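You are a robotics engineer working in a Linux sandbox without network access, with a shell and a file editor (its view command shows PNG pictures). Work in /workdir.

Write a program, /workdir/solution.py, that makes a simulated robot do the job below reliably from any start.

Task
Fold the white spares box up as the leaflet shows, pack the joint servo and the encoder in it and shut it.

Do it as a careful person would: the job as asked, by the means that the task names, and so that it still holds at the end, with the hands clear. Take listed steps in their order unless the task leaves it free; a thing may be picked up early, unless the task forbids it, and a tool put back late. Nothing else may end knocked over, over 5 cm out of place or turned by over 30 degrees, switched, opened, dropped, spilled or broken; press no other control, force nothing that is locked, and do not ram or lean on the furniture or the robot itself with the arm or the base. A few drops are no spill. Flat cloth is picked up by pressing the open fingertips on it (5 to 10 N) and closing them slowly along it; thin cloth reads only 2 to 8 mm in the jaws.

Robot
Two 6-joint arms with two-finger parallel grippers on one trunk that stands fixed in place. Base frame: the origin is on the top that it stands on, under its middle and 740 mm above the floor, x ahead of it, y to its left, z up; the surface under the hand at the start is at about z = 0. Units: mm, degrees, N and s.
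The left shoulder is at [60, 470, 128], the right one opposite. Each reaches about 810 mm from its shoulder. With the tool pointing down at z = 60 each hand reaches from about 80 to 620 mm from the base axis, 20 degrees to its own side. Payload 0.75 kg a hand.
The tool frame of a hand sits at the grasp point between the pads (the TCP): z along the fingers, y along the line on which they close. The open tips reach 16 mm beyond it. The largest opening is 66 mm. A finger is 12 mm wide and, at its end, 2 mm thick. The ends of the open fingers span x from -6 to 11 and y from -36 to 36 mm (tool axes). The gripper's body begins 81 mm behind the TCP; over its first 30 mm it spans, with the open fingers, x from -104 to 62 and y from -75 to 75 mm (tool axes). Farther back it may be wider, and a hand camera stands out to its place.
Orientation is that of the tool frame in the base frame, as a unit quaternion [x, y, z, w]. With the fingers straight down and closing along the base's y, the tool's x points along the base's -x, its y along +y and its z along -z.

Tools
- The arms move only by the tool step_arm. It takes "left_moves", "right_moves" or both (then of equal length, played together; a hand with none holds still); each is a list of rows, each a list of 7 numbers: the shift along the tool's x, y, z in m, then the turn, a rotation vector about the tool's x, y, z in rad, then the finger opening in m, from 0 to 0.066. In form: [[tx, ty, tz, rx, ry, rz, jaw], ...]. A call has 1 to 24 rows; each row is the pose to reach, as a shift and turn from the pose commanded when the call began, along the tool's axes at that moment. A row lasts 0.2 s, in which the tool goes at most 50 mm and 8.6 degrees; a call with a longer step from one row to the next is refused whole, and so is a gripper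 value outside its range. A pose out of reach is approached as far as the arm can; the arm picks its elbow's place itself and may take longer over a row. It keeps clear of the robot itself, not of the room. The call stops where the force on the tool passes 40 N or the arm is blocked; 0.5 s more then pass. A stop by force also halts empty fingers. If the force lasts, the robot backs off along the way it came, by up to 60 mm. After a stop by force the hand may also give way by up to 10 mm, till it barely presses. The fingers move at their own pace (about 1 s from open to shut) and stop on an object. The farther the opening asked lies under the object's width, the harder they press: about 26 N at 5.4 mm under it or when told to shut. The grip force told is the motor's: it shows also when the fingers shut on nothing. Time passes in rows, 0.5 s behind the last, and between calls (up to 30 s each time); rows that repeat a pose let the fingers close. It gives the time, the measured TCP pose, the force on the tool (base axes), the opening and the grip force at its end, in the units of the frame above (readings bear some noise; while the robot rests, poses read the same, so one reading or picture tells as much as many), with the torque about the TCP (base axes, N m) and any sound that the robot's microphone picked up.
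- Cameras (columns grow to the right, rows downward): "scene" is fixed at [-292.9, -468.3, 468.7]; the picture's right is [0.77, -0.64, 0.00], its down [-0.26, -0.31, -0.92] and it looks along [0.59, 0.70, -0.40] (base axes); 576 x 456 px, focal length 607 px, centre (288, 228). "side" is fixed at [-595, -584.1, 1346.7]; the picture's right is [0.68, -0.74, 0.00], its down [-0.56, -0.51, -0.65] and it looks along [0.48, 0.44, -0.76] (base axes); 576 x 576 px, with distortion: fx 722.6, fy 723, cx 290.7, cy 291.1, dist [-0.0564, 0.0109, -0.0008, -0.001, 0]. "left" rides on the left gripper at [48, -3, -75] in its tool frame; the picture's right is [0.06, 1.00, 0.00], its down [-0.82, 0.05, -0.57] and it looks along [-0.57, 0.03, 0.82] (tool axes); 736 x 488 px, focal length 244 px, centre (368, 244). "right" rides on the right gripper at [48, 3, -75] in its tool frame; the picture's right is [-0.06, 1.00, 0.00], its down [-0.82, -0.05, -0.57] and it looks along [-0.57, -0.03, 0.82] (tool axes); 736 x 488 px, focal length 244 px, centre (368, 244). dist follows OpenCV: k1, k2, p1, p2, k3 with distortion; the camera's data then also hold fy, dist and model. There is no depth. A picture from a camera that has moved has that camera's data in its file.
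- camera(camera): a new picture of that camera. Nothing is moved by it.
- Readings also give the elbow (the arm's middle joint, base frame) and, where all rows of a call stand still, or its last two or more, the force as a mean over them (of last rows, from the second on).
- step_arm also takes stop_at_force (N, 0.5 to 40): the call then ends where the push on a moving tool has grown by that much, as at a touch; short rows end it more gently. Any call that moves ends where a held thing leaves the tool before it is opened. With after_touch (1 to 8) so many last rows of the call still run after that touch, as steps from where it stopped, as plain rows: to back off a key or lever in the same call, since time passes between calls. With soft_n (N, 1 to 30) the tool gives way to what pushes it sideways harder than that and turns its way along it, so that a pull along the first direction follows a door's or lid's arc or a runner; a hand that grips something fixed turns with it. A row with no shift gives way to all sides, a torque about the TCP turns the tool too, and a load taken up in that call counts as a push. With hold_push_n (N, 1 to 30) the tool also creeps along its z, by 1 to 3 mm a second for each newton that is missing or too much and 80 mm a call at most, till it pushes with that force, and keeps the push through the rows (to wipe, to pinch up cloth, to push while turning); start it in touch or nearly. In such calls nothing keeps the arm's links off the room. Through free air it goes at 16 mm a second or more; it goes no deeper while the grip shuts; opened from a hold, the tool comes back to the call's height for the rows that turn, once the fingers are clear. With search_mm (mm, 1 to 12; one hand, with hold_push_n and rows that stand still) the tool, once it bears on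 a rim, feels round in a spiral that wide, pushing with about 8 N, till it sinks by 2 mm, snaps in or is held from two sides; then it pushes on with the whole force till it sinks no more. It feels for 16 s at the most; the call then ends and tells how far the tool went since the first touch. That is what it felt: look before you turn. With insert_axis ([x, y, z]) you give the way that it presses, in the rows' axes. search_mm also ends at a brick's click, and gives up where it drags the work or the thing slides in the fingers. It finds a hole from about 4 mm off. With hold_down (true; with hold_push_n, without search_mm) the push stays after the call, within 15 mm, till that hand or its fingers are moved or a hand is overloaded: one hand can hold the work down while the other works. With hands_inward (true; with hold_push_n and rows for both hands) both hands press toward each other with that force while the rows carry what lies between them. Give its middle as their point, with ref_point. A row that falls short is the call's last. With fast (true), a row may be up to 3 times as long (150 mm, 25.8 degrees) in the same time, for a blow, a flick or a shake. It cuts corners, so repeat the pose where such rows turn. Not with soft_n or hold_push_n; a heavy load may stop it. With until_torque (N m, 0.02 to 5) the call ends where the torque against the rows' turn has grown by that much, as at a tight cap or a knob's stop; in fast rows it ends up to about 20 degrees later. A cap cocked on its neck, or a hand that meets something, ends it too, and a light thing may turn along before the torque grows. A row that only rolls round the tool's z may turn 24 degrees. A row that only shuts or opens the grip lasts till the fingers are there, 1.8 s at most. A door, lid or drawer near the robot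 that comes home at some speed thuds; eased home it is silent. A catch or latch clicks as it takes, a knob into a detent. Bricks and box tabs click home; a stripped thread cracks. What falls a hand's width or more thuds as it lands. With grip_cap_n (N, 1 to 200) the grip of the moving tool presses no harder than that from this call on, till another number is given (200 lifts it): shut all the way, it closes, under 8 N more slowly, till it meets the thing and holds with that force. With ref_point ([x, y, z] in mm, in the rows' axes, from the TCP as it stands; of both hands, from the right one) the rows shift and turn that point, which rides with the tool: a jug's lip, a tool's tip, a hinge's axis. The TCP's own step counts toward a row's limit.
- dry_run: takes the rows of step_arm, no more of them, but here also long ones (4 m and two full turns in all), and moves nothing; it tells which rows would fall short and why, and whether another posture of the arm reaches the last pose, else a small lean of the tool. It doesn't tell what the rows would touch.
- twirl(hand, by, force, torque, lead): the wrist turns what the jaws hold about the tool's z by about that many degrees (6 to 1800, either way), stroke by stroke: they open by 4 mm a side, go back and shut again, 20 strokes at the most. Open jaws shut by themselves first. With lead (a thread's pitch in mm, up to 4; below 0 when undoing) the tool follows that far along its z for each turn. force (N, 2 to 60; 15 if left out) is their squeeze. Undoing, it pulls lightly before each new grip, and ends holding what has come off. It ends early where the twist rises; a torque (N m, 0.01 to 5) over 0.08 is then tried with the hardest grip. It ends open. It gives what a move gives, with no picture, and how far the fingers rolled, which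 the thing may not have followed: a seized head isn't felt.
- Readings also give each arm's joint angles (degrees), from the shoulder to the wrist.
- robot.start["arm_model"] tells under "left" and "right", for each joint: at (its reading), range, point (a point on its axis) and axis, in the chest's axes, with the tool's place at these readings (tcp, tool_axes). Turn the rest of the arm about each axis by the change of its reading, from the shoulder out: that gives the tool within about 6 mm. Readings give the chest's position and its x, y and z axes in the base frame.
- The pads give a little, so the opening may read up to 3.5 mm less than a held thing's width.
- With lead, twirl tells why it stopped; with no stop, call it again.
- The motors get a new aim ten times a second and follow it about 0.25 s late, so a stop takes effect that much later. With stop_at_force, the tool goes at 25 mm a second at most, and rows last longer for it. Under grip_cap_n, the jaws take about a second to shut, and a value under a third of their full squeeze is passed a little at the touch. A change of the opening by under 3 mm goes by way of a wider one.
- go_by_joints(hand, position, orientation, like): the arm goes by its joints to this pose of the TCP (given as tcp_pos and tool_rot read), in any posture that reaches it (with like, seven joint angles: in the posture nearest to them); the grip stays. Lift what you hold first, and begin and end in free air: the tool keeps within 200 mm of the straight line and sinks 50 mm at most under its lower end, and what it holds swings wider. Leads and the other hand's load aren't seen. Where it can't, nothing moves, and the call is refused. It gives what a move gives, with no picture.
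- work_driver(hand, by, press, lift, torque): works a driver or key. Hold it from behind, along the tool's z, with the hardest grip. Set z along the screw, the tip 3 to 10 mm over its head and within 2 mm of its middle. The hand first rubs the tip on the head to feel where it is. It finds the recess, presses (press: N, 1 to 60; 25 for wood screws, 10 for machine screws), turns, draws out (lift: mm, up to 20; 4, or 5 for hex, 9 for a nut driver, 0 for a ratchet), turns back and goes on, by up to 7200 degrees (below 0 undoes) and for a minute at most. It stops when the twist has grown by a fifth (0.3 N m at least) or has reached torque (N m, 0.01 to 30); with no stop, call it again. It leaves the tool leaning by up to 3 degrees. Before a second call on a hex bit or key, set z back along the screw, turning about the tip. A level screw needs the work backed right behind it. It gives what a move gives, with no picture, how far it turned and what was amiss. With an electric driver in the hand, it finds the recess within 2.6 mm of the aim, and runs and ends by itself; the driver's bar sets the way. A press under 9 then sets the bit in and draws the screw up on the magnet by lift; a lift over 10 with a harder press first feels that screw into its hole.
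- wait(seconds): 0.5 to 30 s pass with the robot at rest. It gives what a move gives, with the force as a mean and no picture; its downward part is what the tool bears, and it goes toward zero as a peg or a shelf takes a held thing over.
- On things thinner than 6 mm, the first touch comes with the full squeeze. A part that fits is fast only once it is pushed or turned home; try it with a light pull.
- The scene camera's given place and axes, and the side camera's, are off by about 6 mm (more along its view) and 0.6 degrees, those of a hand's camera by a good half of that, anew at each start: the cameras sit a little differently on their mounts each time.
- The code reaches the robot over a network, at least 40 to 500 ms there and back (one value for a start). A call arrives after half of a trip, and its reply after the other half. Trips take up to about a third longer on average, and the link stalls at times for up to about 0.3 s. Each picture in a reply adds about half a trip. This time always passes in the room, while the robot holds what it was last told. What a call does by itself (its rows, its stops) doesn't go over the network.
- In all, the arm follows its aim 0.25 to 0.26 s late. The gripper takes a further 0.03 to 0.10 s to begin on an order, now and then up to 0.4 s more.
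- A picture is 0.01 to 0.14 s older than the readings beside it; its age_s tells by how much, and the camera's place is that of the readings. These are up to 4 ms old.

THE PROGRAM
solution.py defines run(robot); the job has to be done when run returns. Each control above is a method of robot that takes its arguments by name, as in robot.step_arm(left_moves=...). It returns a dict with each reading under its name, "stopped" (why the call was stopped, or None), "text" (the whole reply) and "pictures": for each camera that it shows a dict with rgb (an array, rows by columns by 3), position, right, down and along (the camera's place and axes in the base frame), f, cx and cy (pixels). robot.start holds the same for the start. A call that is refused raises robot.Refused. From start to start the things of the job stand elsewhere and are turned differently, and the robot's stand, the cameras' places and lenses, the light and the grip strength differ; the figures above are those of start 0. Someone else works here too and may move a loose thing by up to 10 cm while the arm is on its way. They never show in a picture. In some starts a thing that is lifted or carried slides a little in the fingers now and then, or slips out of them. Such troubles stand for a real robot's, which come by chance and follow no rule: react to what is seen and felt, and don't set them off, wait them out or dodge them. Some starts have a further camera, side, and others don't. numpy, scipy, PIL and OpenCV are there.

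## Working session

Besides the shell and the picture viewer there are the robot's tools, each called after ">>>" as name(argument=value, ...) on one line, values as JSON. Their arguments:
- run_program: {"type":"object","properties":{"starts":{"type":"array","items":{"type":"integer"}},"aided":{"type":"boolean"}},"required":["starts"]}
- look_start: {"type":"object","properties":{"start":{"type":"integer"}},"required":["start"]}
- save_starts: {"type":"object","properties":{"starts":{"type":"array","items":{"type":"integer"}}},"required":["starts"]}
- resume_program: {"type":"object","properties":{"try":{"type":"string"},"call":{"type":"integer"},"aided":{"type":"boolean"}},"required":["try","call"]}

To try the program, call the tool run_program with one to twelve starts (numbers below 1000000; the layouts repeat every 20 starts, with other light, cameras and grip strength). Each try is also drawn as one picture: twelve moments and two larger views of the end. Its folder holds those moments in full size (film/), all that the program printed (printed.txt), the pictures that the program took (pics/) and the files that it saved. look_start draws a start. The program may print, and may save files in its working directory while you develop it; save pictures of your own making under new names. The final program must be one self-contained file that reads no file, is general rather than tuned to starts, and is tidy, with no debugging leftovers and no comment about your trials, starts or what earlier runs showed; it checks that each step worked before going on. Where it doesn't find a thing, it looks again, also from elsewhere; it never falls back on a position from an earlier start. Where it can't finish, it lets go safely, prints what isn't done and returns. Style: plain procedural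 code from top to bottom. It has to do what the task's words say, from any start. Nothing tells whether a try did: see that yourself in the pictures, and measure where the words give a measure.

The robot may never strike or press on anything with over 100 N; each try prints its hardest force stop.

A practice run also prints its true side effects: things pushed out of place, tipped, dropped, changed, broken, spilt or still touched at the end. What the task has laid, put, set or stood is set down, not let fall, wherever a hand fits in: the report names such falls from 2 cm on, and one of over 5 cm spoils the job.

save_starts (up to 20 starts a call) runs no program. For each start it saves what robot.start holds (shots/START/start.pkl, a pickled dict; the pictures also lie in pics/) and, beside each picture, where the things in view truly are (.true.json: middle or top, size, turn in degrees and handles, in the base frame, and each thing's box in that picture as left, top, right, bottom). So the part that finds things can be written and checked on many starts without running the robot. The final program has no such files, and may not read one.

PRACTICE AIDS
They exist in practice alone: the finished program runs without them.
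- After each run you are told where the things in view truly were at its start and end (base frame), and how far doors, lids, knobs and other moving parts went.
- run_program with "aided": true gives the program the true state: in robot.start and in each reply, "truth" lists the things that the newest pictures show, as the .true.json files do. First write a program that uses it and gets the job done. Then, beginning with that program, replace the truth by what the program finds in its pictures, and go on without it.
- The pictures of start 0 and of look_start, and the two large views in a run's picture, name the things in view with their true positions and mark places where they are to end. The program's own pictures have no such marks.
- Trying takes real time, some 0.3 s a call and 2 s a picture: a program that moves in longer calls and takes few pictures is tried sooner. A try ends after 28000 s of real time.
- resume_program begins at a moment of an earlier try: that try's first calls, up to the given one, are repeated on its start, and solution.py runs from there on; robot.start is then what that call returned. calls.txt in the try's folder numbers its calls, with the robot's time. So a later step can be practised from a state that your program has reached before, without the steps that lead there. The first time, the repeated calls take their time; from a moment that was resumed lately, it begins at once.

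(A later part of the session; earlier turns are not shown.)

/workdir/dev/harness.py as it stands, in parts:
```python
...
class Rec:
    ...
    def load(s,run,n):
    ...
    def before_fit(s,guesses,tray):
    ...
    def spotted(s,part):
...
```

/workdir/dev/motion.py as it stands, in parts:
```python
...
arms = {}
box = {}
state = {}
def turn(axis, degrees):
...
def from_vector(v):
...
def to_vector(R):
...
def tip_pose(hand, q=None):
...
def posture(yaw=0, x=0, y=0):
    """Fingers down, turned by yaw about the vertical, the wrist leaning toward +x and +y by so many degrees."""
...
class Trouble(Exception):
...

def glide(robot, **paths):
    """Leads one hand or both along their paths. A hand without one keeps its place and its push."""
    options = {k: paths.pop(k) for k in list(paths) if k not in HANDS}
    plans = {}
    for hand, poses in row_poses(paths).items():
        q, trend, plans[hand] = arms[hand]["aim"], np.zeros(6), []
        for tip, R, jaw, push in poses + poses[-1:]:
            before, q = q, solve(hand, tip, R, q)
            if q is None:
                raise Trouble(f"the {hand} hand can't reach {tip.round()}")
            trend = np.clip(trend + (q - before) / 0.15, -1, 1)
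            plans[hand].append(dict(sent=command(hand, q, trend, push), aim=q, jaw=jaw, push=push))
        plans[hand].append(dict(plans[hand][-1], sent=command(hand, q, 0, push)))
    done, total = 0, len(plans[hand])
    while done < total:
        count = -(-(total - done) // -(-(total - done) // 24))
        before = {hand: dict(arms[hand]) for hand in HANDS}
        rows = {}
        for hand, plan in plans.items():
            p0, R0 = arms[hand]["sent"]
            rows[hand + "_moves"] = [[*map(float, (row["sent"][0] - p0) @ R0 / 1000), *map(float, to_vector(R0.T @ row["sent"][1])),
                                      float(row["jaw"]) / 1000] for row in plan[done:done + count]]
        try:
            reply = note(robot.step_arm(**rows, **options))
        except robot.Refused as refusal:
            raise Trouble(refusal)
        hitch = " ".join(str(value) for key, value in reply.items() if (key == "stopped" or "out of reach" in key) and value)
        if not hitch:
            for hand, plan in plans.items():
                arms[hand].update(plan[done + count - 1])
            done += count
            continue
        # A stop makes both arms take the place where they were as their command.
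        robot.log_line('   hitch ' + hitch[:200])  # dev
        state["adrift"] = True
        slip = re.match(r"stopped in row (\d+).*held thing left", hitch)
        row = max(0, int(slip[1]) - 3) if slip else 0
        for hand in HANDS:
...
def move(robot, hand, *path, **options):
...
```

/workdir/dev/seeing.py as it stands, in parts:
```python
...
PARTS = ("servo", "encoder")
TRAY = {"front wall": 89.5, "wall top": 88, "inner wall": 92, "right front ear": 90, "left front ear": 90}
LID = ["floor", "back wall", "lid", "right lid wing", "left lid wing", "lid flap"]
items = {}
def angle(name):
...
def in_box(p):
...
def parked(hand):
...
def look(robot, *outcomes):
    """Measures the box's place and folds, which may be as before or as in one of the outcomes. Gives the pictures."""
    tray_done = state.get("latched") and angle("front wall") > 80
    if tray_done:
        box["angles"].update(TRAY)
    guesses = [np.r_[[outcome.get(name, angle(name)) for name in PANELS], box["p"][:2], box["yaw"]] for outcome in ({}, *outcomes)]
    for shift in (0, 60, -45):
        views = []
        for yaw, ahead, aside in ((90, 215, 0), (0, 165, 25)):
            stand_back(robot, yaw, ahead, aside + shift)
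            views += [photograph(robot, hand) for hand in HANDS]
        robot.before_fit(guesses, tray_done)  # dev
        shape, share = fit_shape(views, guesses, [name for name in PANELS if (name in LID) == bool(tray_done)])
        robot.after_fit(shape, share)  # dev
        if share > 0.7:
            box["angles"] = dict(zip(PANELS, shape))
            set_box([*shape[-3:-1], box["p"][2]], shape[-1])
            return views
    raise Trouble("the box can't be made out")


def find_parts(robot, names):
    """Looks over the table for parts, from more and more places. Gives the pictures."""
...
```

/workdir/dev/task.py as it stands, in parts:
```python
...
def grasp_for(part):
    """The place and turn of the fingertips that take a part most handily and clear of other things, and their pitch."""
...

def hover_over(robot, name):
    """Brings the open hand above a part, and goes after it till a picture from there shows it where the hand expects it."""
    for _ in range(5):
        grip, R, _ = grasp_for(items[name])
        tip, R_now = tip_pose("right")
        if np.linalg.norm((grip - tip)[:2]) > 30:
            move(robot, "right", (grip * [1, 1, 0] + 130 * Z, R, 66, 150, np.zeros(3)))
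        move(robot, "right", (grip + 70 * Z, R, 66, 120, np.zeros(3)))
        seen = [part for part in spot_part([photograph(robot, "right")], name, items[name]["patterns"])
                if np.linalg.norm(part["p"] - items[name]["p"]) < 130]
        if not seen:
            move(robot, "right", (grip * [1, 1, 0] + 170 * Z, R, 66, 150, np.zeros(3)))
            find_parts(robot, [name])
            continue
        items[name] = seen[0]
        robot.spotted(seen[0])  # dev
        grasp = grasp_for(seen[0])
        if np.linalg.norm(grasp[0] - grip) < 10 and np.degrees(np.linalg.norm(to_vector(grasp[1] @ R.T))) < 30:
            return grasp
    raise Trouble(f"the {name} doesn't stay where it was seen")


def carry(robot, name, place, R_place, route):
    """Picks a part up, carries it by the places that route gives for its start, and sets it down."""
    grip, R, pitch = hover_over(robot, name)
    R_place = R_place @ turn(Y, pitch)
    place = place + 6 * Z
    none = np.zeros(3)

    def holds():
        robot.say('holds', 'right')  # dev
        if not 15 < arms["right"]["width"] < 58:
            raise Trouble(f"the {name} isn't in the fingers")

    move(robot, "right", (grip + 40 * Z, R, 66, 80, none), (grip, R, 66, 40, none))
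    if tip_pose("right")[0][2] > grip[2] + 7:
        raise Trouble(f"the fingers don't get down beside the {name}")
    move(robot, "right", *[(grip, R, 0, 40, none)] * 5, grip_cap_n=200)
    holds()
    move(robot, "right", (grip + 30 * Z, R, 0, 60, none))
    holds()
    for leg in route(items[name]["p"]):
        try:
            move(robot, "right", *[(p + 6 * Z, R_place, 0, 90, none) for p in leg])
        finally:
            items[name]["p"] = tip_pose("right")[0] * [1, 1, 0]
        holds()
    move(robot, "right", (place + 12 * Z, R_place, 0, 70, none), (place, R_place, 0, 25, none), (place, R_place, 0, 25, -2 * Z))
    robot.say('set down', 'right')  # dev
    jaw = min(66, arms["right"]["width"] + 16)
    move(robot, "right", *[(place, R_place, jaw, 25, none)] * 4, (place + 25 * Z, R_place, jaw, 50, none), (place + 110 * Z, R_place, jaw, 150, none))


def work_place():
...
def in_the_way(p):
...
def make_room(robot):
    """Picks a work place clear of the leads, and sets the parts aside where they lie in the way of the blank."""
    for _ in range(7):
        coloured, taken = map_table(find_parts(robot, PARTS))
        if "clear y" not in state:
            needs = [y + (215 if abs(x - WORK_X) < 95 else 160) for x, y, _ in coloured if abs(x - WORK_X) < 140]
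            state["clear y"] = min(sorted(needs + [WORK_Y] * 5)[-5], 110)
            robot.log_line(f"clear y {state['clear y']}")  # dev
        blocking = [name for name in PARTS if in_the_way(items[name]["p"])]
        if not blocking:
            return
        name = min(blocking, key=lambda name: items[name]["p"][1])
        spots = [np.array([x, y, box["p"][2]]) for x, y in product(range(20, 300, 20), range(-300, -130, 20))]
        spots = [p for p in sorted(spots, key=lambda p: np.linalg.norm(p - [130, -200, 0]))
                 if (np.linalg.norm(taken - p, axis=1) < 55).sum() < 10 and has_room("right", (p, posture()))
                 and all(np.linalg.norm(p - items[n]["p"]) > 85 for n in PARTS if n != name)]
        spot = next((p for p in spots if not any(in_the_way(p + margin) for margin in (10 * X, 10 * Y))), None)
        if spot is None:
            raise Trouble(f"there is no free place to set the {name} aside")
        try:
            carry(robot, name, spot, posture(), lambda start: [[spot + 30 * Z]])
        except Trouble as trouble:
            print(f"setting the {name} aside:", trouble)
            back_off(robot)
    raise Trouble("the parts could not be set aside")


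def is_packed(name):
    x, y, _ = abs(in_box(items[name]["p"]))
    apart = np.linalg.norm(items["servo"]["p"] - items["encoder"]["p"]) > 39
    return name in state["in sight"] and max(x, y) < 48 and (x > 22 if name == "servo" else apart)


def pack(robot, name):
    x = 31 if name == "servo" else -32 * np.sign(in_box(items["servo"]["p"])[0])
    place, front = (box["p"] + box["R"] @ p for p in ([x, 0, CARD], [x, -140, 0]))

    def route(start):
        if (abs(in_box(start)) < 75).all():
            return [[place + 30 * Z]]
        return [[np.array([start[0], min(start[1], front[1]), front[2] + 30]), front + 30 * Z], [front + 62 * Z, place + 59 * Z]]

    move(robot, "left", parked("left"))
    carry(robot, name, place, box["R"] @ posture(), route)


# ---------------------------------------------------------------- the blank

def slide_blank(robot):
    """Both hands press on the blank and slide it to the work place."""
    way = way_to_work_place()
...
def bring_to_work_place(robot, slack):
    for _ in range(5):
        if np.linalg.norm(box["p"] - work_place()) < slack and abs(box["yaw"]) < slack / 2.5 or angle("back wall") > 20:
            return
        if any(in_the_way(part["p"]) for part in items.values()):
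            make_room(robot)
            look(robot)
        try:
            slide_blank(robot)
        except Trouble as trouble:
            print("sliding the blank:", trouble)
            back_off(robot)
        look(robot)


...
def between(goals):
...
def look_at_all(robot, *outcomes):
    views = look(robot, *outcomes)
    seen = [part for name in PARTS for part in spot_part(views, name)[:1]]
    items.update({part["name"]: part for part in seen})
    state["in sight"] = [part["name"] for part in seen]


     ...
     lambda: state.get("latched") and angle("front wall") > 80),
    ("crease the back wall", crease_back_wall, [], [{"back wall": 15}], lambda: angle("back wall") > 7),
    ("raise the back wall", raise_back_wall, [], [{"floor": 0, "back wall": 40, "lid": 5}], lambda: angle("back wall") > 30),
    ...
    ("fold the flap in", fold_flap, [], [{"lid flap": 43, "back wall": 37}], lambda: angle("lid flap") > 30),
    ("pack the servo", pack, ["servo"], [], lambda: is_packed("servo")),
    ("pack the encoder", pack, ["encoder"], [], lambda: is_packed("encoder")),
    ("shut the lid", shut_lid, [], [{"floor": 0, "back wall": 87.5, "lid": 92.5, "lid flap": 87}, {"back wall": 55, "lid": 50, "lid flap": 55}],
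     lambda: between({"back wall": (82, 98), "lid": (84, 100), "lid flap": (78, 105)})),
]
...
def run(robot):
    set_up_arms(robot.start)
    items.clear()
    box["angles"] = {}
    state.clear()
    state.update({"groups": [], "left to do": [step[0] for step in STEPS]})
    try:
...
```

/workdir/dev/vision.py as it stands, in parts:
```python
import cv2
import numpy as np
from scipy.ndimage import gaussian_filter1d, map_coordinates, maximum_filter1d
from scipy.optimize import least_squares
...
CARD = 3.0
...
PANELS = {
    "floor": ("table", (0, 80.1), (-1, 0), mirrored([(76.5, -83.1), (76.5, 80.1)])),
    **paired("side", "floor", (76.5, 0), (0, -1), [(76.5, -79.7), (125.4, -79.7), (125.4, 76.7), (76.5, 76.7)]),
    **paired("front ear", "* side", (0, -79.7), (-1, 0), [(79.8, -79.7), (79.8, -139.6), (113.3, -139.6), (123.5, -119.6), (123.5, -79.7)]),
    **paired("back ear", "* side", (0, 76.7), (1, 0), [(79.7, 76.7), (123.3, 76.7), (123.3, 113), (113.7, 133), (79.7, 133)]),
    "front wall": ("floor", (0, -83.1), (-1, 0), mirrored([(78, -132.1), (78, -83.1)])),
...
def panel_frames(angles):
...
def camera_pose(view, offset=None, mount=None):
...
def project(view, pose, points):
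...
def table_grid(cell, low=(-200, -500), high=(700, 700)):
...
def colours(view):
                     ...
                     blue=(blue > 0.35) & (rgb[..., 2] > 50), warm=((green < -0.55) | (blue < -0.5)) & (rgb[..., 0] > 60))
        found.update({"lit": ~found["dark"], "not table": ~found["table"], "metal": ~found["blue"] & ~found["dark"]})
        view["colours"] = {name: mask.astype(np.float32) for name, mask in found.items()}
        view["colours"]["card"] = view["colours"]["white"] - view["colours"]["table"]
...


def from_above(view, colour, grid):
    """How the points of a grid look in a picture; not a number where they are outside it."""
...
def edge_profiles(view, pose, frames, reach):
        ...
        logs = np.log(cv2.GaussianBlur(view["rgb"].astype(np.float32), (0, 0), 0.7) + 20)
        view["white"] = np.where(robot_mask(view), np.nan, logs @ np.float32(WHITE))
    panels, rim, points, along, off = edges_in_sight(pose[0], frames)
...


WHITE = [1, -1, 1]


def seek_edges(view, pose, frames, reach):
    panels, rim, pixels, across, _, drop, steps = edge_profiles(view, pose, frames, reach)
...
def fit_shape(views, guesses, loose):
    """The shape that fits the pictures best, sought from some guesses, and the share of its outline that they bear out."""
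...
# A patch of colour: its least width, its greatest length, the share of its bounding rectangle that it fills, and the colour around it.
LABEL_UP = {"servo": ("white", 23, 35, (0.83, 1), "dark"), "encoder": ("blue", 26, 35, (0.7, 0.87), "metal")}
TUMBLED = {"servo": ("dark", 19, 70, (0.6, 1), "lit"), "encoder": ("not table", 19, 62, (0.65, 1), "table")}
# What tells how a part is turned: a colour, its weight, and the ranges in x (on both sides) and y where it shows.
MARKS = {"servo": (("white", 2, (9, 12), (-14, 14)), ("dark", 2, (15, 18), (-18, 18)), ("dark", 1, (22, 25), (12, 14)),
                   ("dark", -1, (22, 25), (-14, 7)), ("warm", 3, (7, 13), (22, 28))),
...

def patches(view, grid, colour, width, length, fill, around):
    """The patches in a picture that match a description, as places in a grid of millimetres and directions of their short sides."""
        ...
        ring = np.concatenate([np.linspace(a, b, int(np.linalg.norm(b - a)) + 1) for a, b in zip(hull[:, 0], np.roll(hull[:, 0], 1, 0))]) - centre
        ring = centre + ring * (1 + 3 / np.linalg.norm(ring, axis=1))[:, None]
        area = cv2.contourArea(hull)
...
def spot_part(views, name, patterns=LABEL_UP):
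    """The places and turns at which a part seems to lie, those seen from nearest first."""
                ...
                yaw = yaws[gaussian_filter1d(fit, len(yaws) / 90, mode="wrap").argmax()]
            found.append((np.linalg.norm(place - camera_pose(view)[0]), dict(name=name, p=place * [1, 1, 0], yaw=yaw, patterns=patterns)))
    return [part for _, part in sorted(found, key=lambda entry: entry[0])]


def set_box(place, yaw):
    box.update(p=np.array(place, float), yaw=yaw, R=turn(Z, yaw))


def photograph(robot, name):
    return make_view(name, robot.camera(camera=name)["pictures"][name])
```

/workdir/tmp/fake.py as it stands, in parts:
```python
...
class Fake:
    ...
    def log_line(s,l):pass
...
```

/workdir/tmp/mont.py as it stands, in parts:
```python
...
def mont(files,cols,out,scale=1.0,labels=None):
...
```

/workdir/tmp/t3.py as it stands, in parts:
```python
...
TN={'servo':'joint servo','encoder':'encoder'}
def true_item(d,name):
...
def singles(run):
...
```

View /workdir/tmp/show.png

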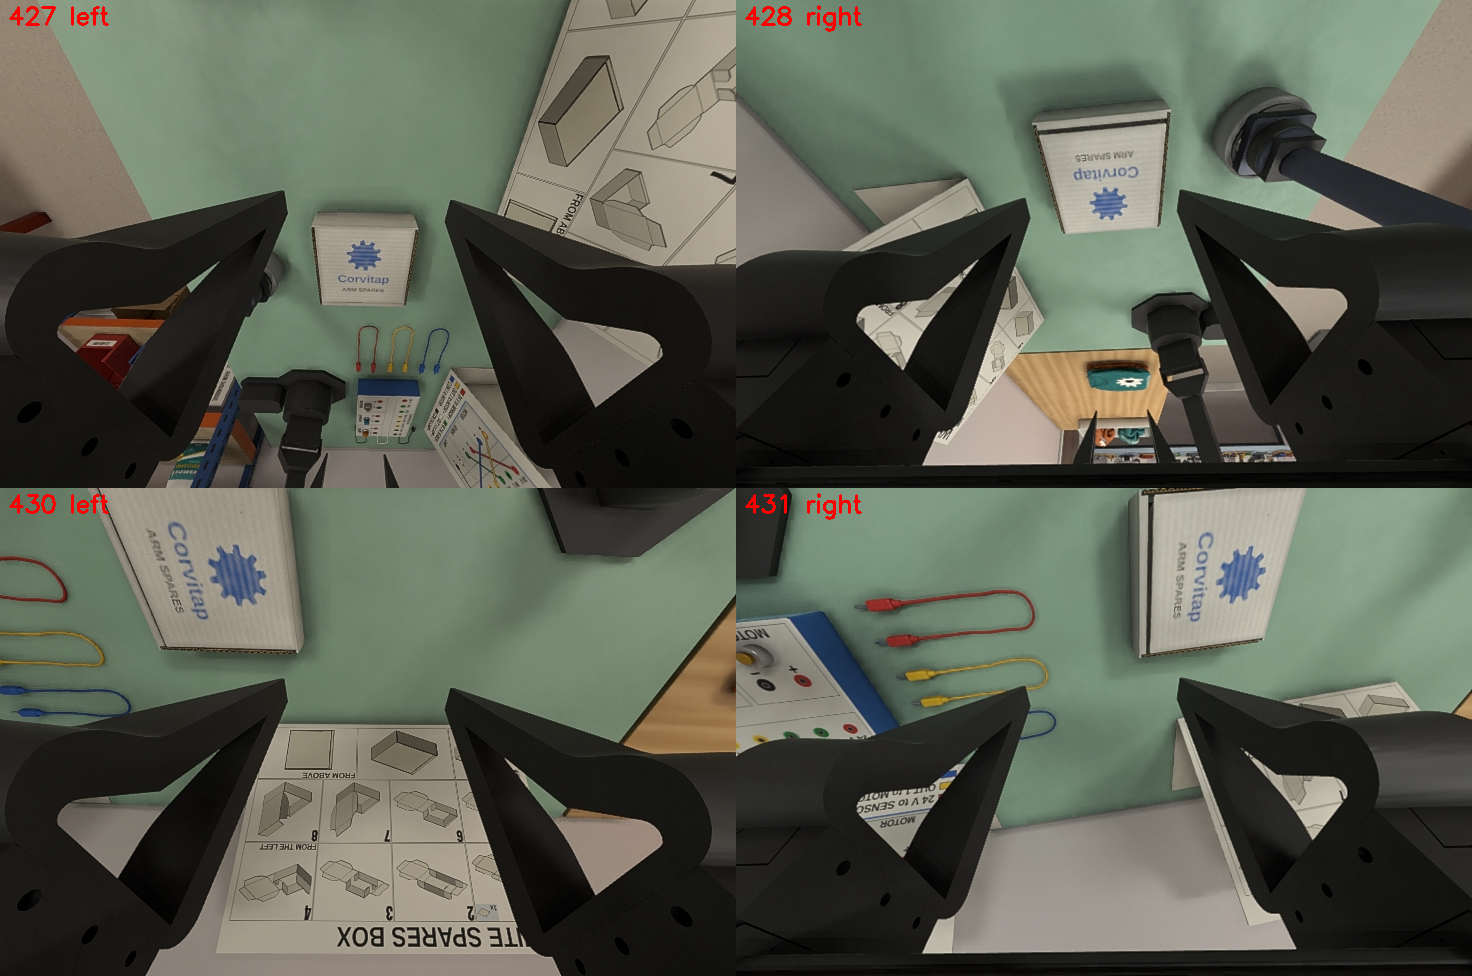

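```bash
cd /workdir && cp -r dev dev_0320 && cat > tmp/t6.py <<'E'
import sys,time;sys.path.insert(0,'/workdir/tmp')
from t3 import *
import vision
pat=vision.TUMBLED if sys.argv[1]=='T' else LABEL_UP
for run in sys.argv[2:]:
    fs=sorted(int(f[-8:-4]) for f in glob.glob(f'/workdir/runs/{run}/cams/*.pkl'))
    o={'servo':[],'encoder':[]};miss=[];false=[]
    for n in [n for n in fs if n>25]:
        v,a,d=load(run,n)
        if n not in singles(run) and not (n<70 or a.get('lid flap',0)>30): continue
        if 'gauge' not in state: continue
        for name in TN:
            t=true_item(d,name);ok=False
            for it in spot_part([v],name,pat):
                e=np.linalg.norm((it['p']-t[0])[:2]) if t else 99
                if e<14: ok=True;o[name].append((e,abs((it['yaw']-t[1]+180)%360-180)))
                else: false.append(f"{n}{name[0]}{it['p'][:2].astype(int)}")
            if t and not ok and a.get('lid',0)<60:
                px,seen=project(v,camera_pose(v),t[0]+10*Z+np.array([[0,0,0],[25,0,0],[-25,0,0],[0,25,0],[0,-25,0]]))
                if seen.all() and (px[:,1]<185).all(): miss.append(f'{n}{name[0]}{px[0].astype(int)}')
    print(run,*[f"{k}: n{len(e)} pos{np.percentile(np.array(e)[:,0],[50,100])} yaw{np.percentile(np.array(e)[:,1],[50,90,100])}" for k,e in o.items() if e]);print('  false',*false[:8],'\n  miss',*miss[:12],flush=True)
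E
cd tmp; export OMP_NUM_THREADS=1; (python t6.py L 061_start2 061_start7 061_start9 061_start17 > a.txt &  python t6.py L 059_start2 059_start4 059_start6 059_start19 > b.txt; wait); cat a.txt b.txt
```

```text
061_start2 servo: n3 pos[0.6 1.2] yaw[0.4 0.5 0.6] encoder: n7 pos[0.8 1.6] yaw[ 10.9 145.7 146.9]
  false 
  miss 60s[360  99] 74s[352 158]
061_start7 servo: n15 pos[1.7 3.1] yaw[  0.4 142.7 177.9] encoder: n33 pos[0.8 6.7] yaw[ 31.  142.5 164.9]
  false 
  miss
061_start9 servo: n10 pos[1.4 2.6] yaw[  0.3 179.3 179.8] encoder: n19 pos[1.5 4.6] yaw[ 11.2  60.5 141.8]
  false 
  miss 77s[105 150] 92s[93 85]
061_start17 servo: n10 pos[1.8 2.9] yaw[0.6 1.3 1.4] encoder: n18 pos[1.4 6.7] yaw[ 17.2  74.2 165.7]
  false 
  miss 94s[109 128] 328s[467 109] 347s[467 109]
059_start2 servo: n6 pos[1.8 3.3] yaw[1.  2.  2.1] encoder: n14 pos[1.4 2.9] yaw[16.1 89.9 89.9]
  false 
  miss 84s[ 89 127] 292s[472 146]
059_start4 servo: n10 pos[1.8 3.2] yaw[ 0.6 10.3 90.2] encoder: n11 pos[1.1 2.6] yaw[ 9.5 20.2 43.8]
  false 
  miss 282s[468 157] 295s[469 159]
059_start6 servo: n11 pos[1.3 2.5] yaw[  0.6   1.7 179.9] encoder: n23 pos[2.  3.6] yaw[ 13.7 100.3 163.9]
  false 
  miss
059_start19 servo: n15 pos[2.2 5.6] yaw[ 0.8 53.5 89.4] encoder: n24 pos[1.4 2.9] yaw[ 20.4  43.8 174.4]
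  false 
  miss 281s[252 146]
```

```bash
cd /workdir && cat > tmp/t7.py <<'E'
import sys;sys.path.insert(0,'/workdir/tmp')
from t3 import *
ims=[];lab=[]
for run in ('061_start2','061_start7','061_start9','061_start17'):
    for n in singles(run):
        v,a,d=load(run,n)
        if v['name']!='right' or 'gauge' not in state: continue
        pose=camera_pose(v)
        for name in ('encoder',):
            t=true_item(d,name)
            if t and np.linalg.norm(t[0]-pose[0])<400 and project(v,pose,t[0])[1] and project(v,pose,t[0])[0][1]<190:
                g=table_grid(0.4,(-36,-36),(36,36))@turn(Z,t[1]).T+t[0]*[1,1,0]+(box['p'][2]+t[2][1])*Z
                px=project(v,pose,g)[0].astype(np.float32)
                im=cv2.remap(v['rgb'][...,::-1].copy(),px[...,0],px[...,1],cv2.INTER_CUBIC)
                ims.append(im);lab.append(f'{run[9:]}/{n} {np.linalg.norm(t[0]-pose[0]):.0f}')
mont(ims[:32],8,'/workdir/tmp/show.png',1.0,lab)
E
cd tmp && python t7.py
```

```text
(no output)
```

View /workdir/tmp/show.png

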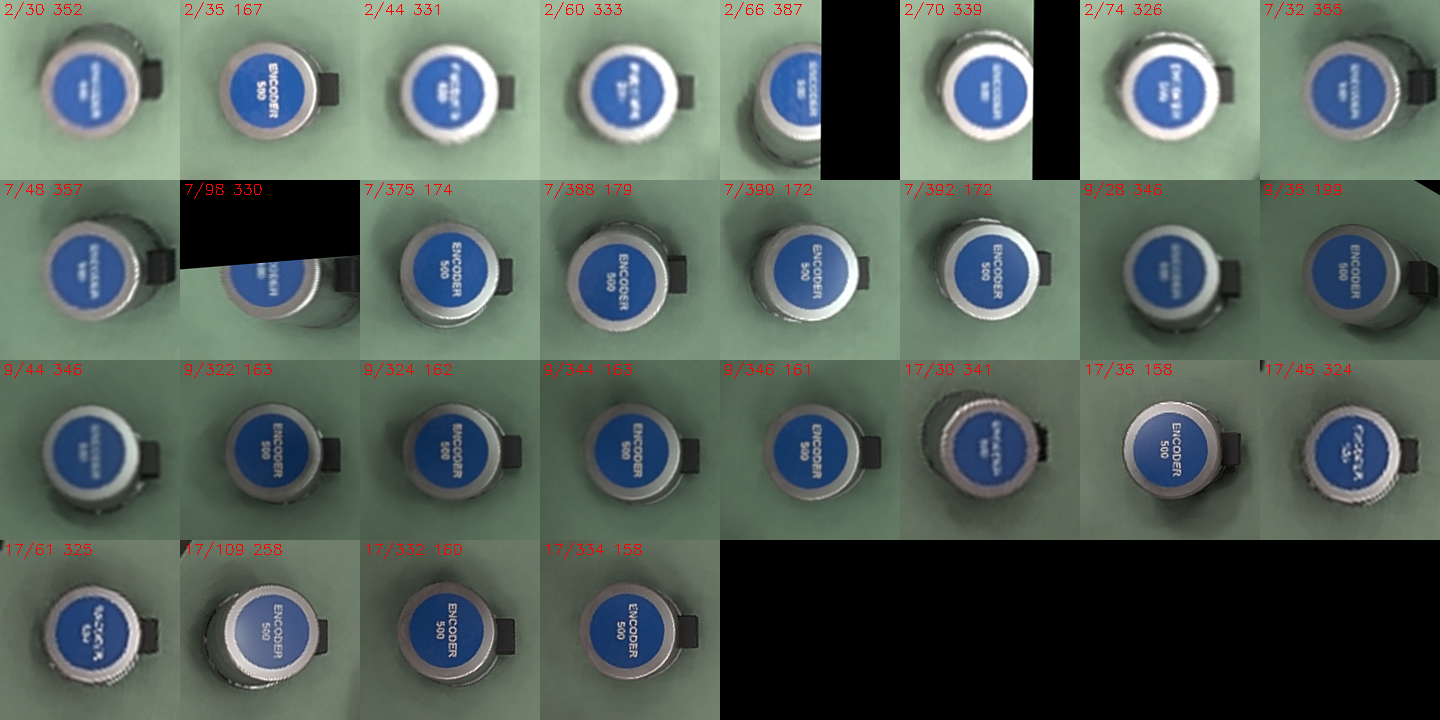

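```bash
cd /workdir && python - <<'E'
import re
s=open('dev/vision.py').read()
s=s.replace('''        found.update({"lit": ~found["dark"], "not table": ~found["table"], "metal": ~found["blue"] & ~found["dark"]})
''','''        found.update({"lit": ~found["dark"], "not table": ~found["table"], "not blue": ~found["blue"] & (light > 0.3),
                      "shade": np.clip((0.95 - light) / 0.5, -0.5, 1.2)})
''')
s=s.replace('''LABEL_UP = {"servo": ("white", 23, 35, (0.83, 1), "dark"), "encoder": ("blue", 26, 35, (0.7, 0.87), "metal")}''',
'''LABEL_UP = {"servo": ("white", 23, 39, (0.83, 1), "shade"), "encoder": ("blue", 25, 37, (0.7, 0.87), "not blue")}''')
a=s.index('MARKS = {"servo"');b=s.index('def patches')
s=s[:a]+'''MARKS = {"servo": (("shade", -2, (10, 13), (-14, 14)), ("shade", 2, (15, 18), (-18, 18)), ("shade", 1, (22, 25), (12, 14)),
                   ("shade", -1, (22, 25), (-14, 7)), ("warm", 3, (7, 13), (22, 28))),
         "encoder": (("shade", -3, (4, 10), (1.5, 3.5)), ("shade", 1, (0, 5), (21, 25)), ("shade", -1, (10, 14), (19, 23)))}


'''+s[b:]
s=s.replace("ring * (1 + 3 / np.linalg.norm","ring * (1 + 2 / np.linalg.norm")
open('dev/vision.py','w').write(s)
E
cd tmp; export OMP_NUM_THREADS=1; (python t6.py L 061_start2 061_start7 061_start9 061_start17 > a.txt &  python t6.py L 059_start2 059_start4 059_start6 059_start19 > b.txt; wait); cat a.txt b.txt
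```

```text
061_start2 servo: n5 pos[0.6 1.2] yaw[0.6 0.9 0.9] encoder: n7 pos[0.8 1.6] yaw[0.9 5.7 6.9]
  false 
  miss
061_start7 servo: n23 pos[1.7 3.4] yaw[ 2.1 90.  90. ] encoder: n34 pos[0.8 6.7] yaw[ 1.   5.9 23. ]
  false 
  miss
061_start9 servo: n16 pos[2.3 3.1] yaw[ 0.2  2.1 89.8] encoder: n19 pos[1.5 4.6] yaw[ 2.2  6.6 38.2]
  false 
  miss
061_start17 servo: n17 pos[1.8 4.6] yaw[  0.7  89.  179.3] encoder: n18 pos[1.4 6.7] yaw[  2.7  40.  151.7]
  false 
  miss
059_start2 servo: n11 pos[1.5 4. ] yaw[  1.8 179.1 179.5] encoder: n14 pos[1.4 2.9] yaw[1.4 4.  4.1]
  false 272e[ 381 -276] 
  miss
059_start4 servo: n16 pos[1.7 3.2] yaw[0.6 1.5 1.5] encoder: n12 pos[1.3 3.4] yaw[ 0.7  2.2 28.2]
  false 
  miss
059_start6 servo: n12 pos[1.5 2.5] yaw[ 0.5  1.7 90.1] encoder: n24 pos[2.  8.8] yaw[ 2.1  9.9 25.9]
  false 55e[ 494 -329] 280e[ 541 -367] 
  miss
059_start19 servo: n18 pos[2.2 5.6] yaw[ 0.7  1.9 89.4] encoder: n24 pos[1.4 2.9] yaw[  7.3  25.2 153.6]
  false 
  miss
```

```bash
cd /workdir && cat > tmp/t8.py <<'E'
import sys;sys.path.insert(0,'/workdir/tmp')
from t3 import *
ims=[];lab=[]
def crop(v,p,yaw,l):
    g=table_grid(0.5,(-45,-45),(45,45))@turn(Z,yaw).T+p*[1,1,0]+(box['p'][2]+21)*Z
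    px=project(v,camera_pose(v),g)[0].astype(np.float32)
    ims.append(cv2.remap(v['rgb'][...,::-1].copy(),px[...,0],px[...,1],cv2.INTER_CUBIC));lab.append(l)
for run in sys.argv[1:]:
    fs=sorted(int(f[-8:-4]) for f in glob.glob(f'/workdir/runs/{run}/cams/*.pkl'))
    for n in [n for n in fs if n>25]:
        v,a,d=load(run,n)
        if n not in singles(run) and not (n<70 or a.get('lid flap',0)>30): continue
        if 'gauge' not in state: continue
        for name in TN:
            t=true_item(d,name)
            for it in spot_part([v],name):
                e=np.linalg.norm((it['p']-t[0])[:2]) if t else 99
                ey=(it['yaw']-t[1]+180)%360-180 if t else 0
                if e>6 or abs(ey)>30: crop(v,it['p'],it['yaw'],f"{run[9:]}/{n} {e:.0f} {ey:.0f} {np.linalg.norm(it['p']-camera_pose(v)[0]):.0f}")
mont(ims[:40],8,'/workdir/tmp/show.png',1.0,lab)
E
cd tmp && python t8.py 061_start7 061_start17 059_start2 059_start6 059_start19
```

```text
(no output)
```

View /workdir/tmp/show.png

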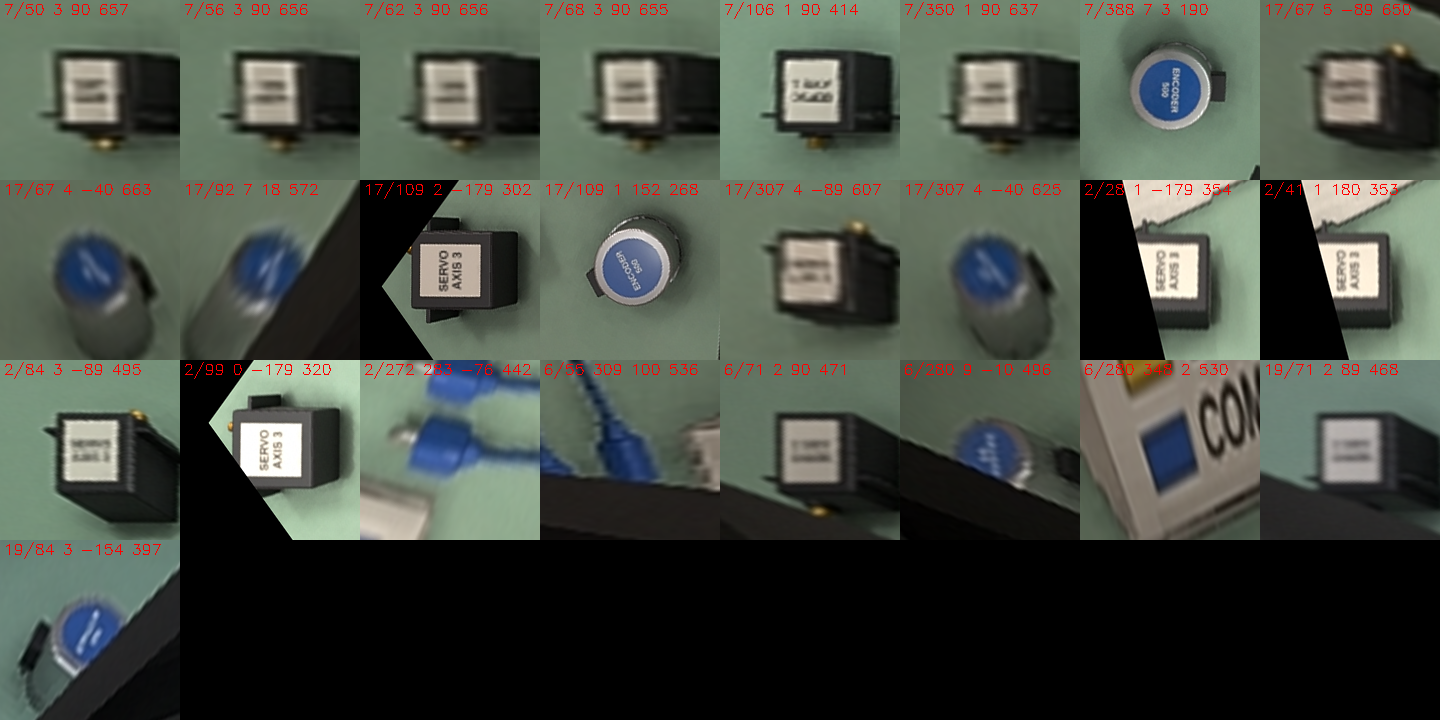

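```bash
cd /workdir && python - <<'E'
s=open('dev/vision.py').read()
s=s.replace('("blue", 25, 37, (0.7, 0.87), "not blue")','("blue", 26, 35, (0.7, 0.87), "not blue")')
s=s.replace('''            found.append((np.linalg.norm(place - camera_pose(view)[0]), dict(name=name, p=place * [1, 1, 0], yaw=yaw, patterns=patterns)))
    return [part for _, part in sorted(found, key=lambda entry: entry[0])]
''','''            found.append((np.linalg.norm(place - camera_pose(view)[0]), dict(name=name, p=place * [1, 1, 0], yaw=yaw, patterns=patterns)))
    return [part for distance, part in sorted(found, key=lambda entry: entry[0]) if distance < 430]


def lid_gape(views):
    """By how many degrees the lid stands open, as told by where the pictures of its print agree. Large if they agree nowhere."""
    face, likeness = table_grid(1.5, (-60, 140), (60, 270)), {}
    for gape in np.arange(-8, 30):
        R, t = panel_frames({"back wall": 88, "lid": 92 - gape})["lid"]
        prints = [from_above(view, "card", box["p"] + (face @ R.T + t) @ box["R"].T) for view in views]
        prints = [np.nan_to_num(seen - np.nanmean(seen)).ravel() for seen in prints if np.isfinite(seen).mean() > 0.5]
        likeness[gape] = sum(a @ b / (np.linalg.norm(a) * np.linalg.norm(b) + 1) for a, b in combinations(prints, 2))
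    return max(likeness, key=likeness.get) if max(likeness.values()) > 1.5 else 90
''')
s=s.replace("import cv2\nimport numpy as np\n","from itertools import combinations\nimport cv2\nimport numpy as np\n",1)
s=s.replace('''WHITE = [1, -1, 1]


''','').replace("logs @ np.float32(WHITE)","logs @ np.float32([1, -1, 1])")
open('dev/vision.py','w').write(s)

s=open('dev/motion.py').read()
s=s.replace('''def glide(robot, **paths):''','''def one_row_toward(pose, last):
    shift, swing = pose[0] - last[0], to_vector(pose[1] @ last[1].T)
    share = 1 / max(1, np.linalg.norm(shift) / 48, np.degrees(np.linalg.norm(swing)) / 8.2)
    return last[0] + share * shift, from_vector(share * swing) @ last[1]


def glide(robot, **paths):''')
s=s.replace('''        rows = {}
        for hand, plan in plans.items():
            p0, R0 = arms[hand]["sent"]
            rows[hand + "_moves"] = [[*map(float, (row["sent"][0] - p0) @ R0 / 1000), *map(float, to_vector(R0.T @ row["sent"][1])),
                                      float(row["jaw"]) / 1000] for row in plan[done:done + count]]
''','''        rows, sent = {hand + "_moves": [] for hand in plans}, {}
        for hand, plan in plans.items():
            p0, R0 = sent[hand] = arms[hand]["sent"]
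            for row in plan[done:done + count]:
                p, R = sent[hand] = one_row_toward(row["sent"], sent[hand])
                rows[hand + "_moves"].append(np.r_[(p - p0) @ R0 / 1000, to_vector(R0.T @ R), row["jaw"] / 1000].tolist())
''')
s=s.replace("arms[hand].update(plan[done + count - 1])","arms[hand].update(plan[done + count - 1], sent=sent[hand])")
open('dev/motion.py','w').write(s)
E
cat > tmp/t9.py <<'E'
import sys;sys.path.insert(0,'/workdir/tmp')
from data import *
import vision
for run in sys.argv[1:]:
    gs=sorted(int(f[-10:-6]) for f in glob.glob(f'/workdir/runs/{run}/cams/*.guess'))
    for n in gs[-3:]:
        vs=[load(run,k)[0] for k in (n-4,n-3,n-1,n)];v,a,d=load(run,n)
        face=table_grid(1.5,(-60,140),(60,270));L=[]
        for gape in np.arange(-8,30,2):
            R,t=panel_frames({"back wall":88,"lid":92-gape})["lid"]
            prints=[from_above(view,"card",box["p"]+(face@R.T+t)@box["R"].T) for view in vs]
            prints=[np.nan_to_num(seen-np.nanmean(seen)).ravel() for seen in prints if np.isfinite(seen).mean()>0.5]
            L.append(sum(a@b/(np.linalg.norm(a)*np.linalg.norm(b)+1) for a,b in vision.combinations(prints,2)))
        print(run,n,'true',180-a['back wall']-a['lid'],'est',lid_gape(vs),len(prints),np.array(L))
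E
cd tmp && python t9.py 061_start7 061_start9 061_start17
```

```text
061_start7 431 true 1.2000000000000028 est 3 4 [4.1 4.4 4.6 4.9 5.2 5.6 5.5 5.1 4.8 4.5 3.7 3.1 2.7 2.3 2.  1.9 1.7 1.4 1.2]
061_start7 456 true 1.0 est 2 4 [4.2 4.4 4.6 4.9 5.3 5.6 5.4 5.1 4.7 4.5 3.7 3.  2.6 2.3 2.  1.8 1.6 1.3 1.1]
061_start7 481 true 0.7000000000000028 est 2 4 [4.2 4.4 4.7 5.  5.4 5.6 5.4 5.  4.7 4.5 3.8 3.1 2.6 2.3 2.1 1.8 1.6 1.3 1.2]
061_start9 340 true 139.70000000000002 est 90 4 [1.2 1.1 1.1 1.2 1.4 1.5 1.5 1.4 1.3 1.2 1.  1.1 1.1 1.2 1.1 1.  1.  1.  1.1]
061_start9 359 true 139.70000000000002 est 23 4 [1.4 1.3 1.3 1.4 1.6 1.8 1.8 1.8 1.7 1.6 1.3 1.4 1.5 1.8 1.8 1.9 1.9 1.7 1.5]
061_start9 384 true 1.2000000000000028 est 1 4 [4.3 4.5 4.8 5.1 5.5 5.6 5.2 4.8 4.5 4.3 3.6 2.9 2.5 2.2 1.9 1.8 1.5 1.3 1.3]
061_start17 328 true 140.5 est 90 4 [1.3 1.2 1.2 1.1 1.2 1.1 1.1 1.1 1.1 1.1 1.  1.1 1.1 1.1 1.  1.  1.1 1.1 1.2]
061_start17 347 true 140.5 est 22 4 [1.4 1.3 1.3 1.3 1.4 1.5 1.5 1.5 1.4 1.4 1.2 1.3 1.4 1.6 1.8 1.9 1.9 1.7 1.5]
061_start17 372 true 0.7999999999999972 est 0 4 [4.3 4.6 4.9 5.3 5.6 5.3 4.9 4.6 4.3 4.1 3.4 2.7 2.3 2.1 1.9 1.7 1.4 1.2 1.2]
```

```bash
cd /workdir && python - <<'E'
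s=open('dev/vision.py').read()
a=s.index("def lid_gape");b=s.index("def set_box")
s=s[:a]+'''def lid_gape(views):
    """By how many degrees the lid stands open, told by where the pictures of its print agree. Large if they agree nowhere."""
    face, likeness = table_grid(1.5, (-60, 140), (60, 270)), {90: 0.55}
    for gape in range(-8, 30):
        R, t = panel_frames({"back wall": 88, "lid": 92 - gape})["lid"]
        prints = [from_above(view, "card", box["p"] + (face @ R.T + t) @ box["R"].T) for view in views]
        prints = [np.nan_to_num(seen - np.nanmean(seen)).ravel() for seen in prints if np.isfinite(seen).mean() > 0.5]
        if len(prints) > 1:
            likeness[gape] = np.mean([a @ b / (np.linalg.norm(a) * np.linalg.norm(b) + 1) for a, b in combinations(prints, 2)])
    return max(likeness, key=likeness.get)


'''+s[b:]
s=s.replace("dict(name=name, p=place * [1, 1, 0], yaw=yaw, patterns=patterns)","dict(name=name, p=place * [1, 1, 0], yaw=yaw, patterns=patterns, seen=True)")
open('dev/vision.py','w').write(s)

s=open('dev/seeing.py').read()
s=s.replace('''    tray_done = state.get("latched") and angle("front wall") > 80
    if tray_done:
        box["angles"].update(TRAY)
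''','''    box["loose"].update(*outcomes)
    if state.get("latched") and angle("front wall") > 80:
        box["angles"].update(TRAY)
        box["loose"] &= LID
''')
s=s.replace('''        robot.before_fit(guesses, tray_done)  # dev
        shape, share = fit_shape(views, guesses, [name for name in PANELS if (name in LID) == bool(tray_done)])''','''        robot.before_fit(guesses, box["loose"])  # dev
        shape, share = fit_shape(views, guesses, box["loose"])''')
s=s.replace('''LID = ["floor", "back wall", "lid", "right lid wing", "left lid wing", "lid flap"]''','''LID = {"floor", "back wall", "lid", "right lid wing", "left lid wing", "lid flap"}''')
open('dev/seeing.py','w').write(s)

s=open('dev/task.py').read()
a=s.index("def hover_over");b=s.index("    R_place = R_place @ turn(Y, pitch)")
s=s[:a]+'''def go_above(robot, grip, R):
    tip, turned = tip_pose("right")
    if np.linalg.norm((grip - tip)[:2]) > 30 or np.degrees(np.linalg.norm(to_vector(R @ turned.T))) > 30:
        move(robot, "right", (np.array([min(grip[0], 310), grip[1], 130]), R, 66, 150, np.zeros(3)))
    move(robot, "right", (grip + 70 * Z, R, 66, 120, np.zeros(3)))


def hover_over(robot, name):
    """Brings the open hand above a part, and goes after it till a picture from there shows it where the hand expects it."""
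    for _ in range(5):
        expected = items[name]
        go_above(robot, *grasp_for(expected)[:2])
        seen = [part for part in spot_part([photograph(robot, "right")], name, expected["patterns"])
                if np.linalg.norm(part["p"] - expected["p"]) < 130]
        if not seen:
            tip, R = tip_pose("right")
            move(robot, "right", (np.array([min(tip[0], 310), tip[1], 170]), R, 66, 150, np.zeros(3)))
            find_parts(robot, [name])
            continue
        items[name] = seen[0]
        robot.spotted(seen[0])  # dev
        if np.linalg.norm(seen[0]["p"] - expected["p"]) < 10:
            return
    raise Trouble(f"the {name} doesn't stay where it was seen")


def carry(robot, name, place, R_place, legs):
    """Picks up the part under the hand, carries it along legs of places, turning it after the first, and sets it down."""
    grip, R, pitch = grasp_for(items[name])
'''+s[b:]
s=s.replace('''    move(robot, "right", (grip + 40 * Z, R, 66, 80, none), (grip, R, 66, 40, none))
''','''    go_above(robot, grip, R)
    items[name]["seen"] = False
    move(robot, "right", (grip + 40 * Z, R, 66, 80, none), (grip, R, 66, 40, none))
''')
s=s.replace('''    for leg in route(items[name]["p"]):
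        try:
            move(robot, "right", *[(p + 6 * Z, R_place, 0, 90, none) for p in leg])
''','''    for leg in legs:
        try:
            move(robot, "right", *[(p + 6 * Z, R if p is legs[0][0] else R_place, 0, 90, none) for p in leg])
''')
s=s.replace('''            carry(robot, name, spot, posture(), lambda start: [[spot + 30 * Z]])
''','''            hover_over(robot, name)
            carry(robot, name, spot, posture(), [[(3 * items[name]["p"] + spot) / 4 + 30 * Z, spot + 30 * Z]])
''')
a=s.index("def is_packed");b=s.index("# ---------------------------------------------------------------- the blank")
s=s[:a]+'''def is_packed(name):
    x, y, _ = abs(in_box(items[name]["p"]))
    apart = np.linalg.norm(items["servo"]["p"] - items["encoder"]["p"]) > 39
    return items[name]["seen"] and max(x, y) < 48 and (x > 22 if name == "servo" else apart)


def pack(robot):
    """Puts the next part into the box."""
    name = next(name for name in PARTS if not is_packed(name))
    move(robot, "left", parked("left"))
    hover_over(robot, name)
    if is_packed(name):
        return
    x = 31 if name == "servo" else -32 * np.sign(in_box(items["servo"]["p"])[0])
    start, place, front = items[name]["p"], *(box["p"] + box["R"] @ p for p in ([x, 0, CARD], [x, -140, 0]))
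    if (abs(in_box(start)) < 75).all():
        legs = [[start + 33 * Z, place + 30 * Z]]
    else:
        legs = [[np.array([start[0], min(start[1], front[1]), front[2] + 30]), front + 30 * Z], [front + 62 * Z, place + 59 * Z]]
    carry(robot, name, place, box["R"] @ posture(), legs)


'''+s[b:]
s=s.replace('''        if np.linalg.norm(box["p"] - work_place()) < slack and abs(box["yaw"]) < slack / 2.5 or angle("back wall") > 20:
            return
        if any(in_the_way(part["p"]) for part in items.values()):
            make_room(robot)
            look(robot)
''','''        if angle("back wall") > 20:
            return
        if any(in_the_way(part["p"]) for part in items.values()):
            make_room(robot)
            look(robot)
        if np.linalg.norm(box["p"] - work_place()) < slack and abs(box["yaw"]) < slack / 2.5:
            return
''')
s=s.replace('''    seen = [part for name in PARTS for part in spot_part(views, name)[:1]]
    items.update({part["name"]: part for part in seen})
    state["in sight"] = [part["name"] for part in seen]
''','''    items.update({name: part for name in PARTS for part in spot_part(views, name)[:1]})
    state["gape"] = lid_gape(views) if angle("back wall") > 70 else 90
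    robot.log_line(f"   gape {state['gape']} " + str([(n, in_box(items[n]["p"])[:2], items[n]["seen"]) for n in PARTS]))  # dev
''')
s=s.replace('''("crease the back wall", crease_back_wall, [], [{"back wall": 15}],''','''("crease the back wall", crease_back_wall, [], [{"floor": 0, "back wall": 15, "lid": 0}],''')
s=s.replace('''    ("pack the servo", pack, ["servo"], [], lambda: is_packed("servo")),
    ("pack the encoder", pack, ["encoder"], [], lambda: is_packed("encoder")),
''','''    ("pack the servo", pack, [], [], lambda: is_packed("servo")),
    ("pack the encoder", pack, [], [], lambda: is_packed("servo") and is_packed("encoder")),
''')
s=s.replace('''     lambda: between({"back wall": (82, 98), "lid": (84, 100), "lid flap": (78, 105)})),''','''     lambda: state["gape"] <= 5 and min(angle("lid flap"), angle("left lid wing"), angle("right lid wing")) > 55),''')
s=s.replace('''    box["angles"] = {}
''','''    box.update(angles={}, loose=set())
''')
open('dev/task.py','w').write(s)
E
cat solution.py; cat tmp/fake.py | head -70
```

```text
import sys; sys.path.insert(0,'/workdir/dev')
import task as M
from harness import Rec
def run(robot):
    robot=Rec(robot,M); M.run(robot); robot.check('end')
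import sys,pickle;sys.path[:0]=['/workdir/tmp','/workdir/dev']
import task as M,motion,seeing
from task import *
import clear
from truths import load
np.set_printoptions(precision=0,suppress=True,linewidth=200)
motion.command=lambda hand,q,trend,push:forward(hand,q)[:2]
AFTER=[{'right side':92,'right back ear':-36,'right front ear':-36},{'left side':92,'left back ear':-36,'left front ear':-36},{'right back ear':81,'left back ear':81},{'right front ear':90,'left front ear':90},
{'front wall':90,'wall top':90,'inner wall':90},{'back wall':11},{'back wall':40,'lid':4},{'right lid wing':88,'left lid wing':88},{'lid flap':42,'back wall':37},{},{},{'back wall':90,'lid':90,'lid flap':90}]
GP=clear.grip_parts;cache={}
def parts(jaw):
    j=int(jaw//8*8)
    if j not in cache: cache[j]={k:v[::2] for k,v in GP(j).items()}
    return cache[j]
clear.grip_parts=parts
class Fake:
    class Refused(Exception): pass
    def __init__(s,i):
        s.start=pickle.load(open(f'shots/{i}/start.pkl','rb'));s.known=load(i);s.A={};s.B={};s.t=0;s.check_gaps=True
        set_up_arms(s.start);s.q={h:arms[h]['q'].copy() for h in HANDS};s.w={h:66 for h in HANDS};s.held=2;s.worst={}
    def reply(s):
        r={'stopped':None}
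        for h in HANDS:
            p,R=forward(h,s.q[h])[:2];q=np.zeros(7);q[USED]=s.q[h]
            r.update({h+'_tcp_pos':p,h+'_tool_rot':Rot.from_matrix(R).as_quat(),h+'_joint angles':q,h+'_grip_width':max(s.w[h],s.held),h+'_wrist_force':[0,0,0]})
        return r
    def go_by_joints(s,**k): return s.reply()
    def wait(s,seconds): s.t+=seconds;return s.reply()
    def step_arm(s,**k):
        base={h:arms[h].get('fake',forward(h,s.q[h])[:2]) for h in HANDS}
        n=len(k.get('left_moves',k.get('right_moves')));s.t+=.2*n+.7
        import inspect
        fr=[f for f in inspect.stack() if f.function not in('glide','move','step_arm','hold_down')][0];where=f'{fr.function}:{fr.lineno}'
        for i in range(n):
            fast=False
            for h in HANDS:
                if h+'_moves' in k:
                    r=np.array(k[h+'_moves'][i]);p0,R0=base[h];old=forward(h,s.q[h])[:2]
                    p,R=p0+R0@r[:3]*1000,R0@from_vector(r[3:6]);s.q[h]=inverse(h,p,R,s.q[h]);s.w[h]=r[6]*1000
                    d=np.linalg.norm(p-old[0]);a=np.degrees(np.linalg.norm(to_vector(R@old[1].T)))
                    if d>48 or a>8.3: print('STEP',where,d,a)
            if s.check_gaps and (i%2==0 or i==n-1):
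                P={h:clear.hand_pts(h,(*tip_pose(h,s.q[h]),s.w[h]),s.q[h]) for h in HANDS}
                allp={h:np.vstack(list(P[h].values())) for h in HANDS}
                def rec(kind,g,lim):
                    v=float(g.split()[-1])
                    if v<lim and v<s.worst.get((where,kind),(1e9,))[0]: s.worst[where,kind]=(v,g)
                if clear.cKDTree(allp['left'][::5]).query(allp['right'][::5])[0].min()<40: rec('hands',clear.gap(P['left'],P['right']),22)
                for h in HANDS:
                    if h+'_moves' not in k: continue
                    rec(h+' pole',f"pole {POLE.query(allp[h][::3])[0].min():.0f}",20)
                    rec(h+' leaf',min((365-(v[v[:,2]<270]@[1,0,-.51]).max(initial=0),n_) for n_,v in P[h].items())[1]+f" {365-(allp[h][allp[h][:,2]<270]@[1,0,-.51]).max(initial=0):.0f}",10)
                    body=np.vstack([v for n_,v in P[h].items() if n_!='finger'])[::2]
                    rec(h+' table',f"z {body[:,2].min():.0f}",28)
                    rec(h+' body/box',f"max {max(T.query(body)[0].min() for T in s.trees):.0f}",12)
                    if np.linalg.norm(np.array(k[h+'_moves'][i][:3])-np.array(k[h+'_moves'][i-1][:3] if i else 0))>.024:
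                        d=[T.query(P[h]['finger'][::2])[0].min() for T in s.trees]
                        rec(h+' fast finger',f"{d[0]:.0f} {d[1]:.0f} min {min(d):.0f}",7)
        return s.reply()
    def model(s): s.trees=[clear.cKDTree(np.vstack(list(clear.panel_pts(a).values()))) for a in (s.A,s.B)]
    def flush(s):
        for k,v in s.worst.items(): print('    ',k,v[1])
        s.worst={}
    def true_angles(s): return dict(s.A)
    def say(s,*a):pass
    before_fit=after_fit=spotted=set_gauge=say
    def mark(s):pass
    def sync(s): state['gauge']=(np.eye(3),np.zeros(3))
    def log_line(s,l):pass
    def check(s,w):pass
```

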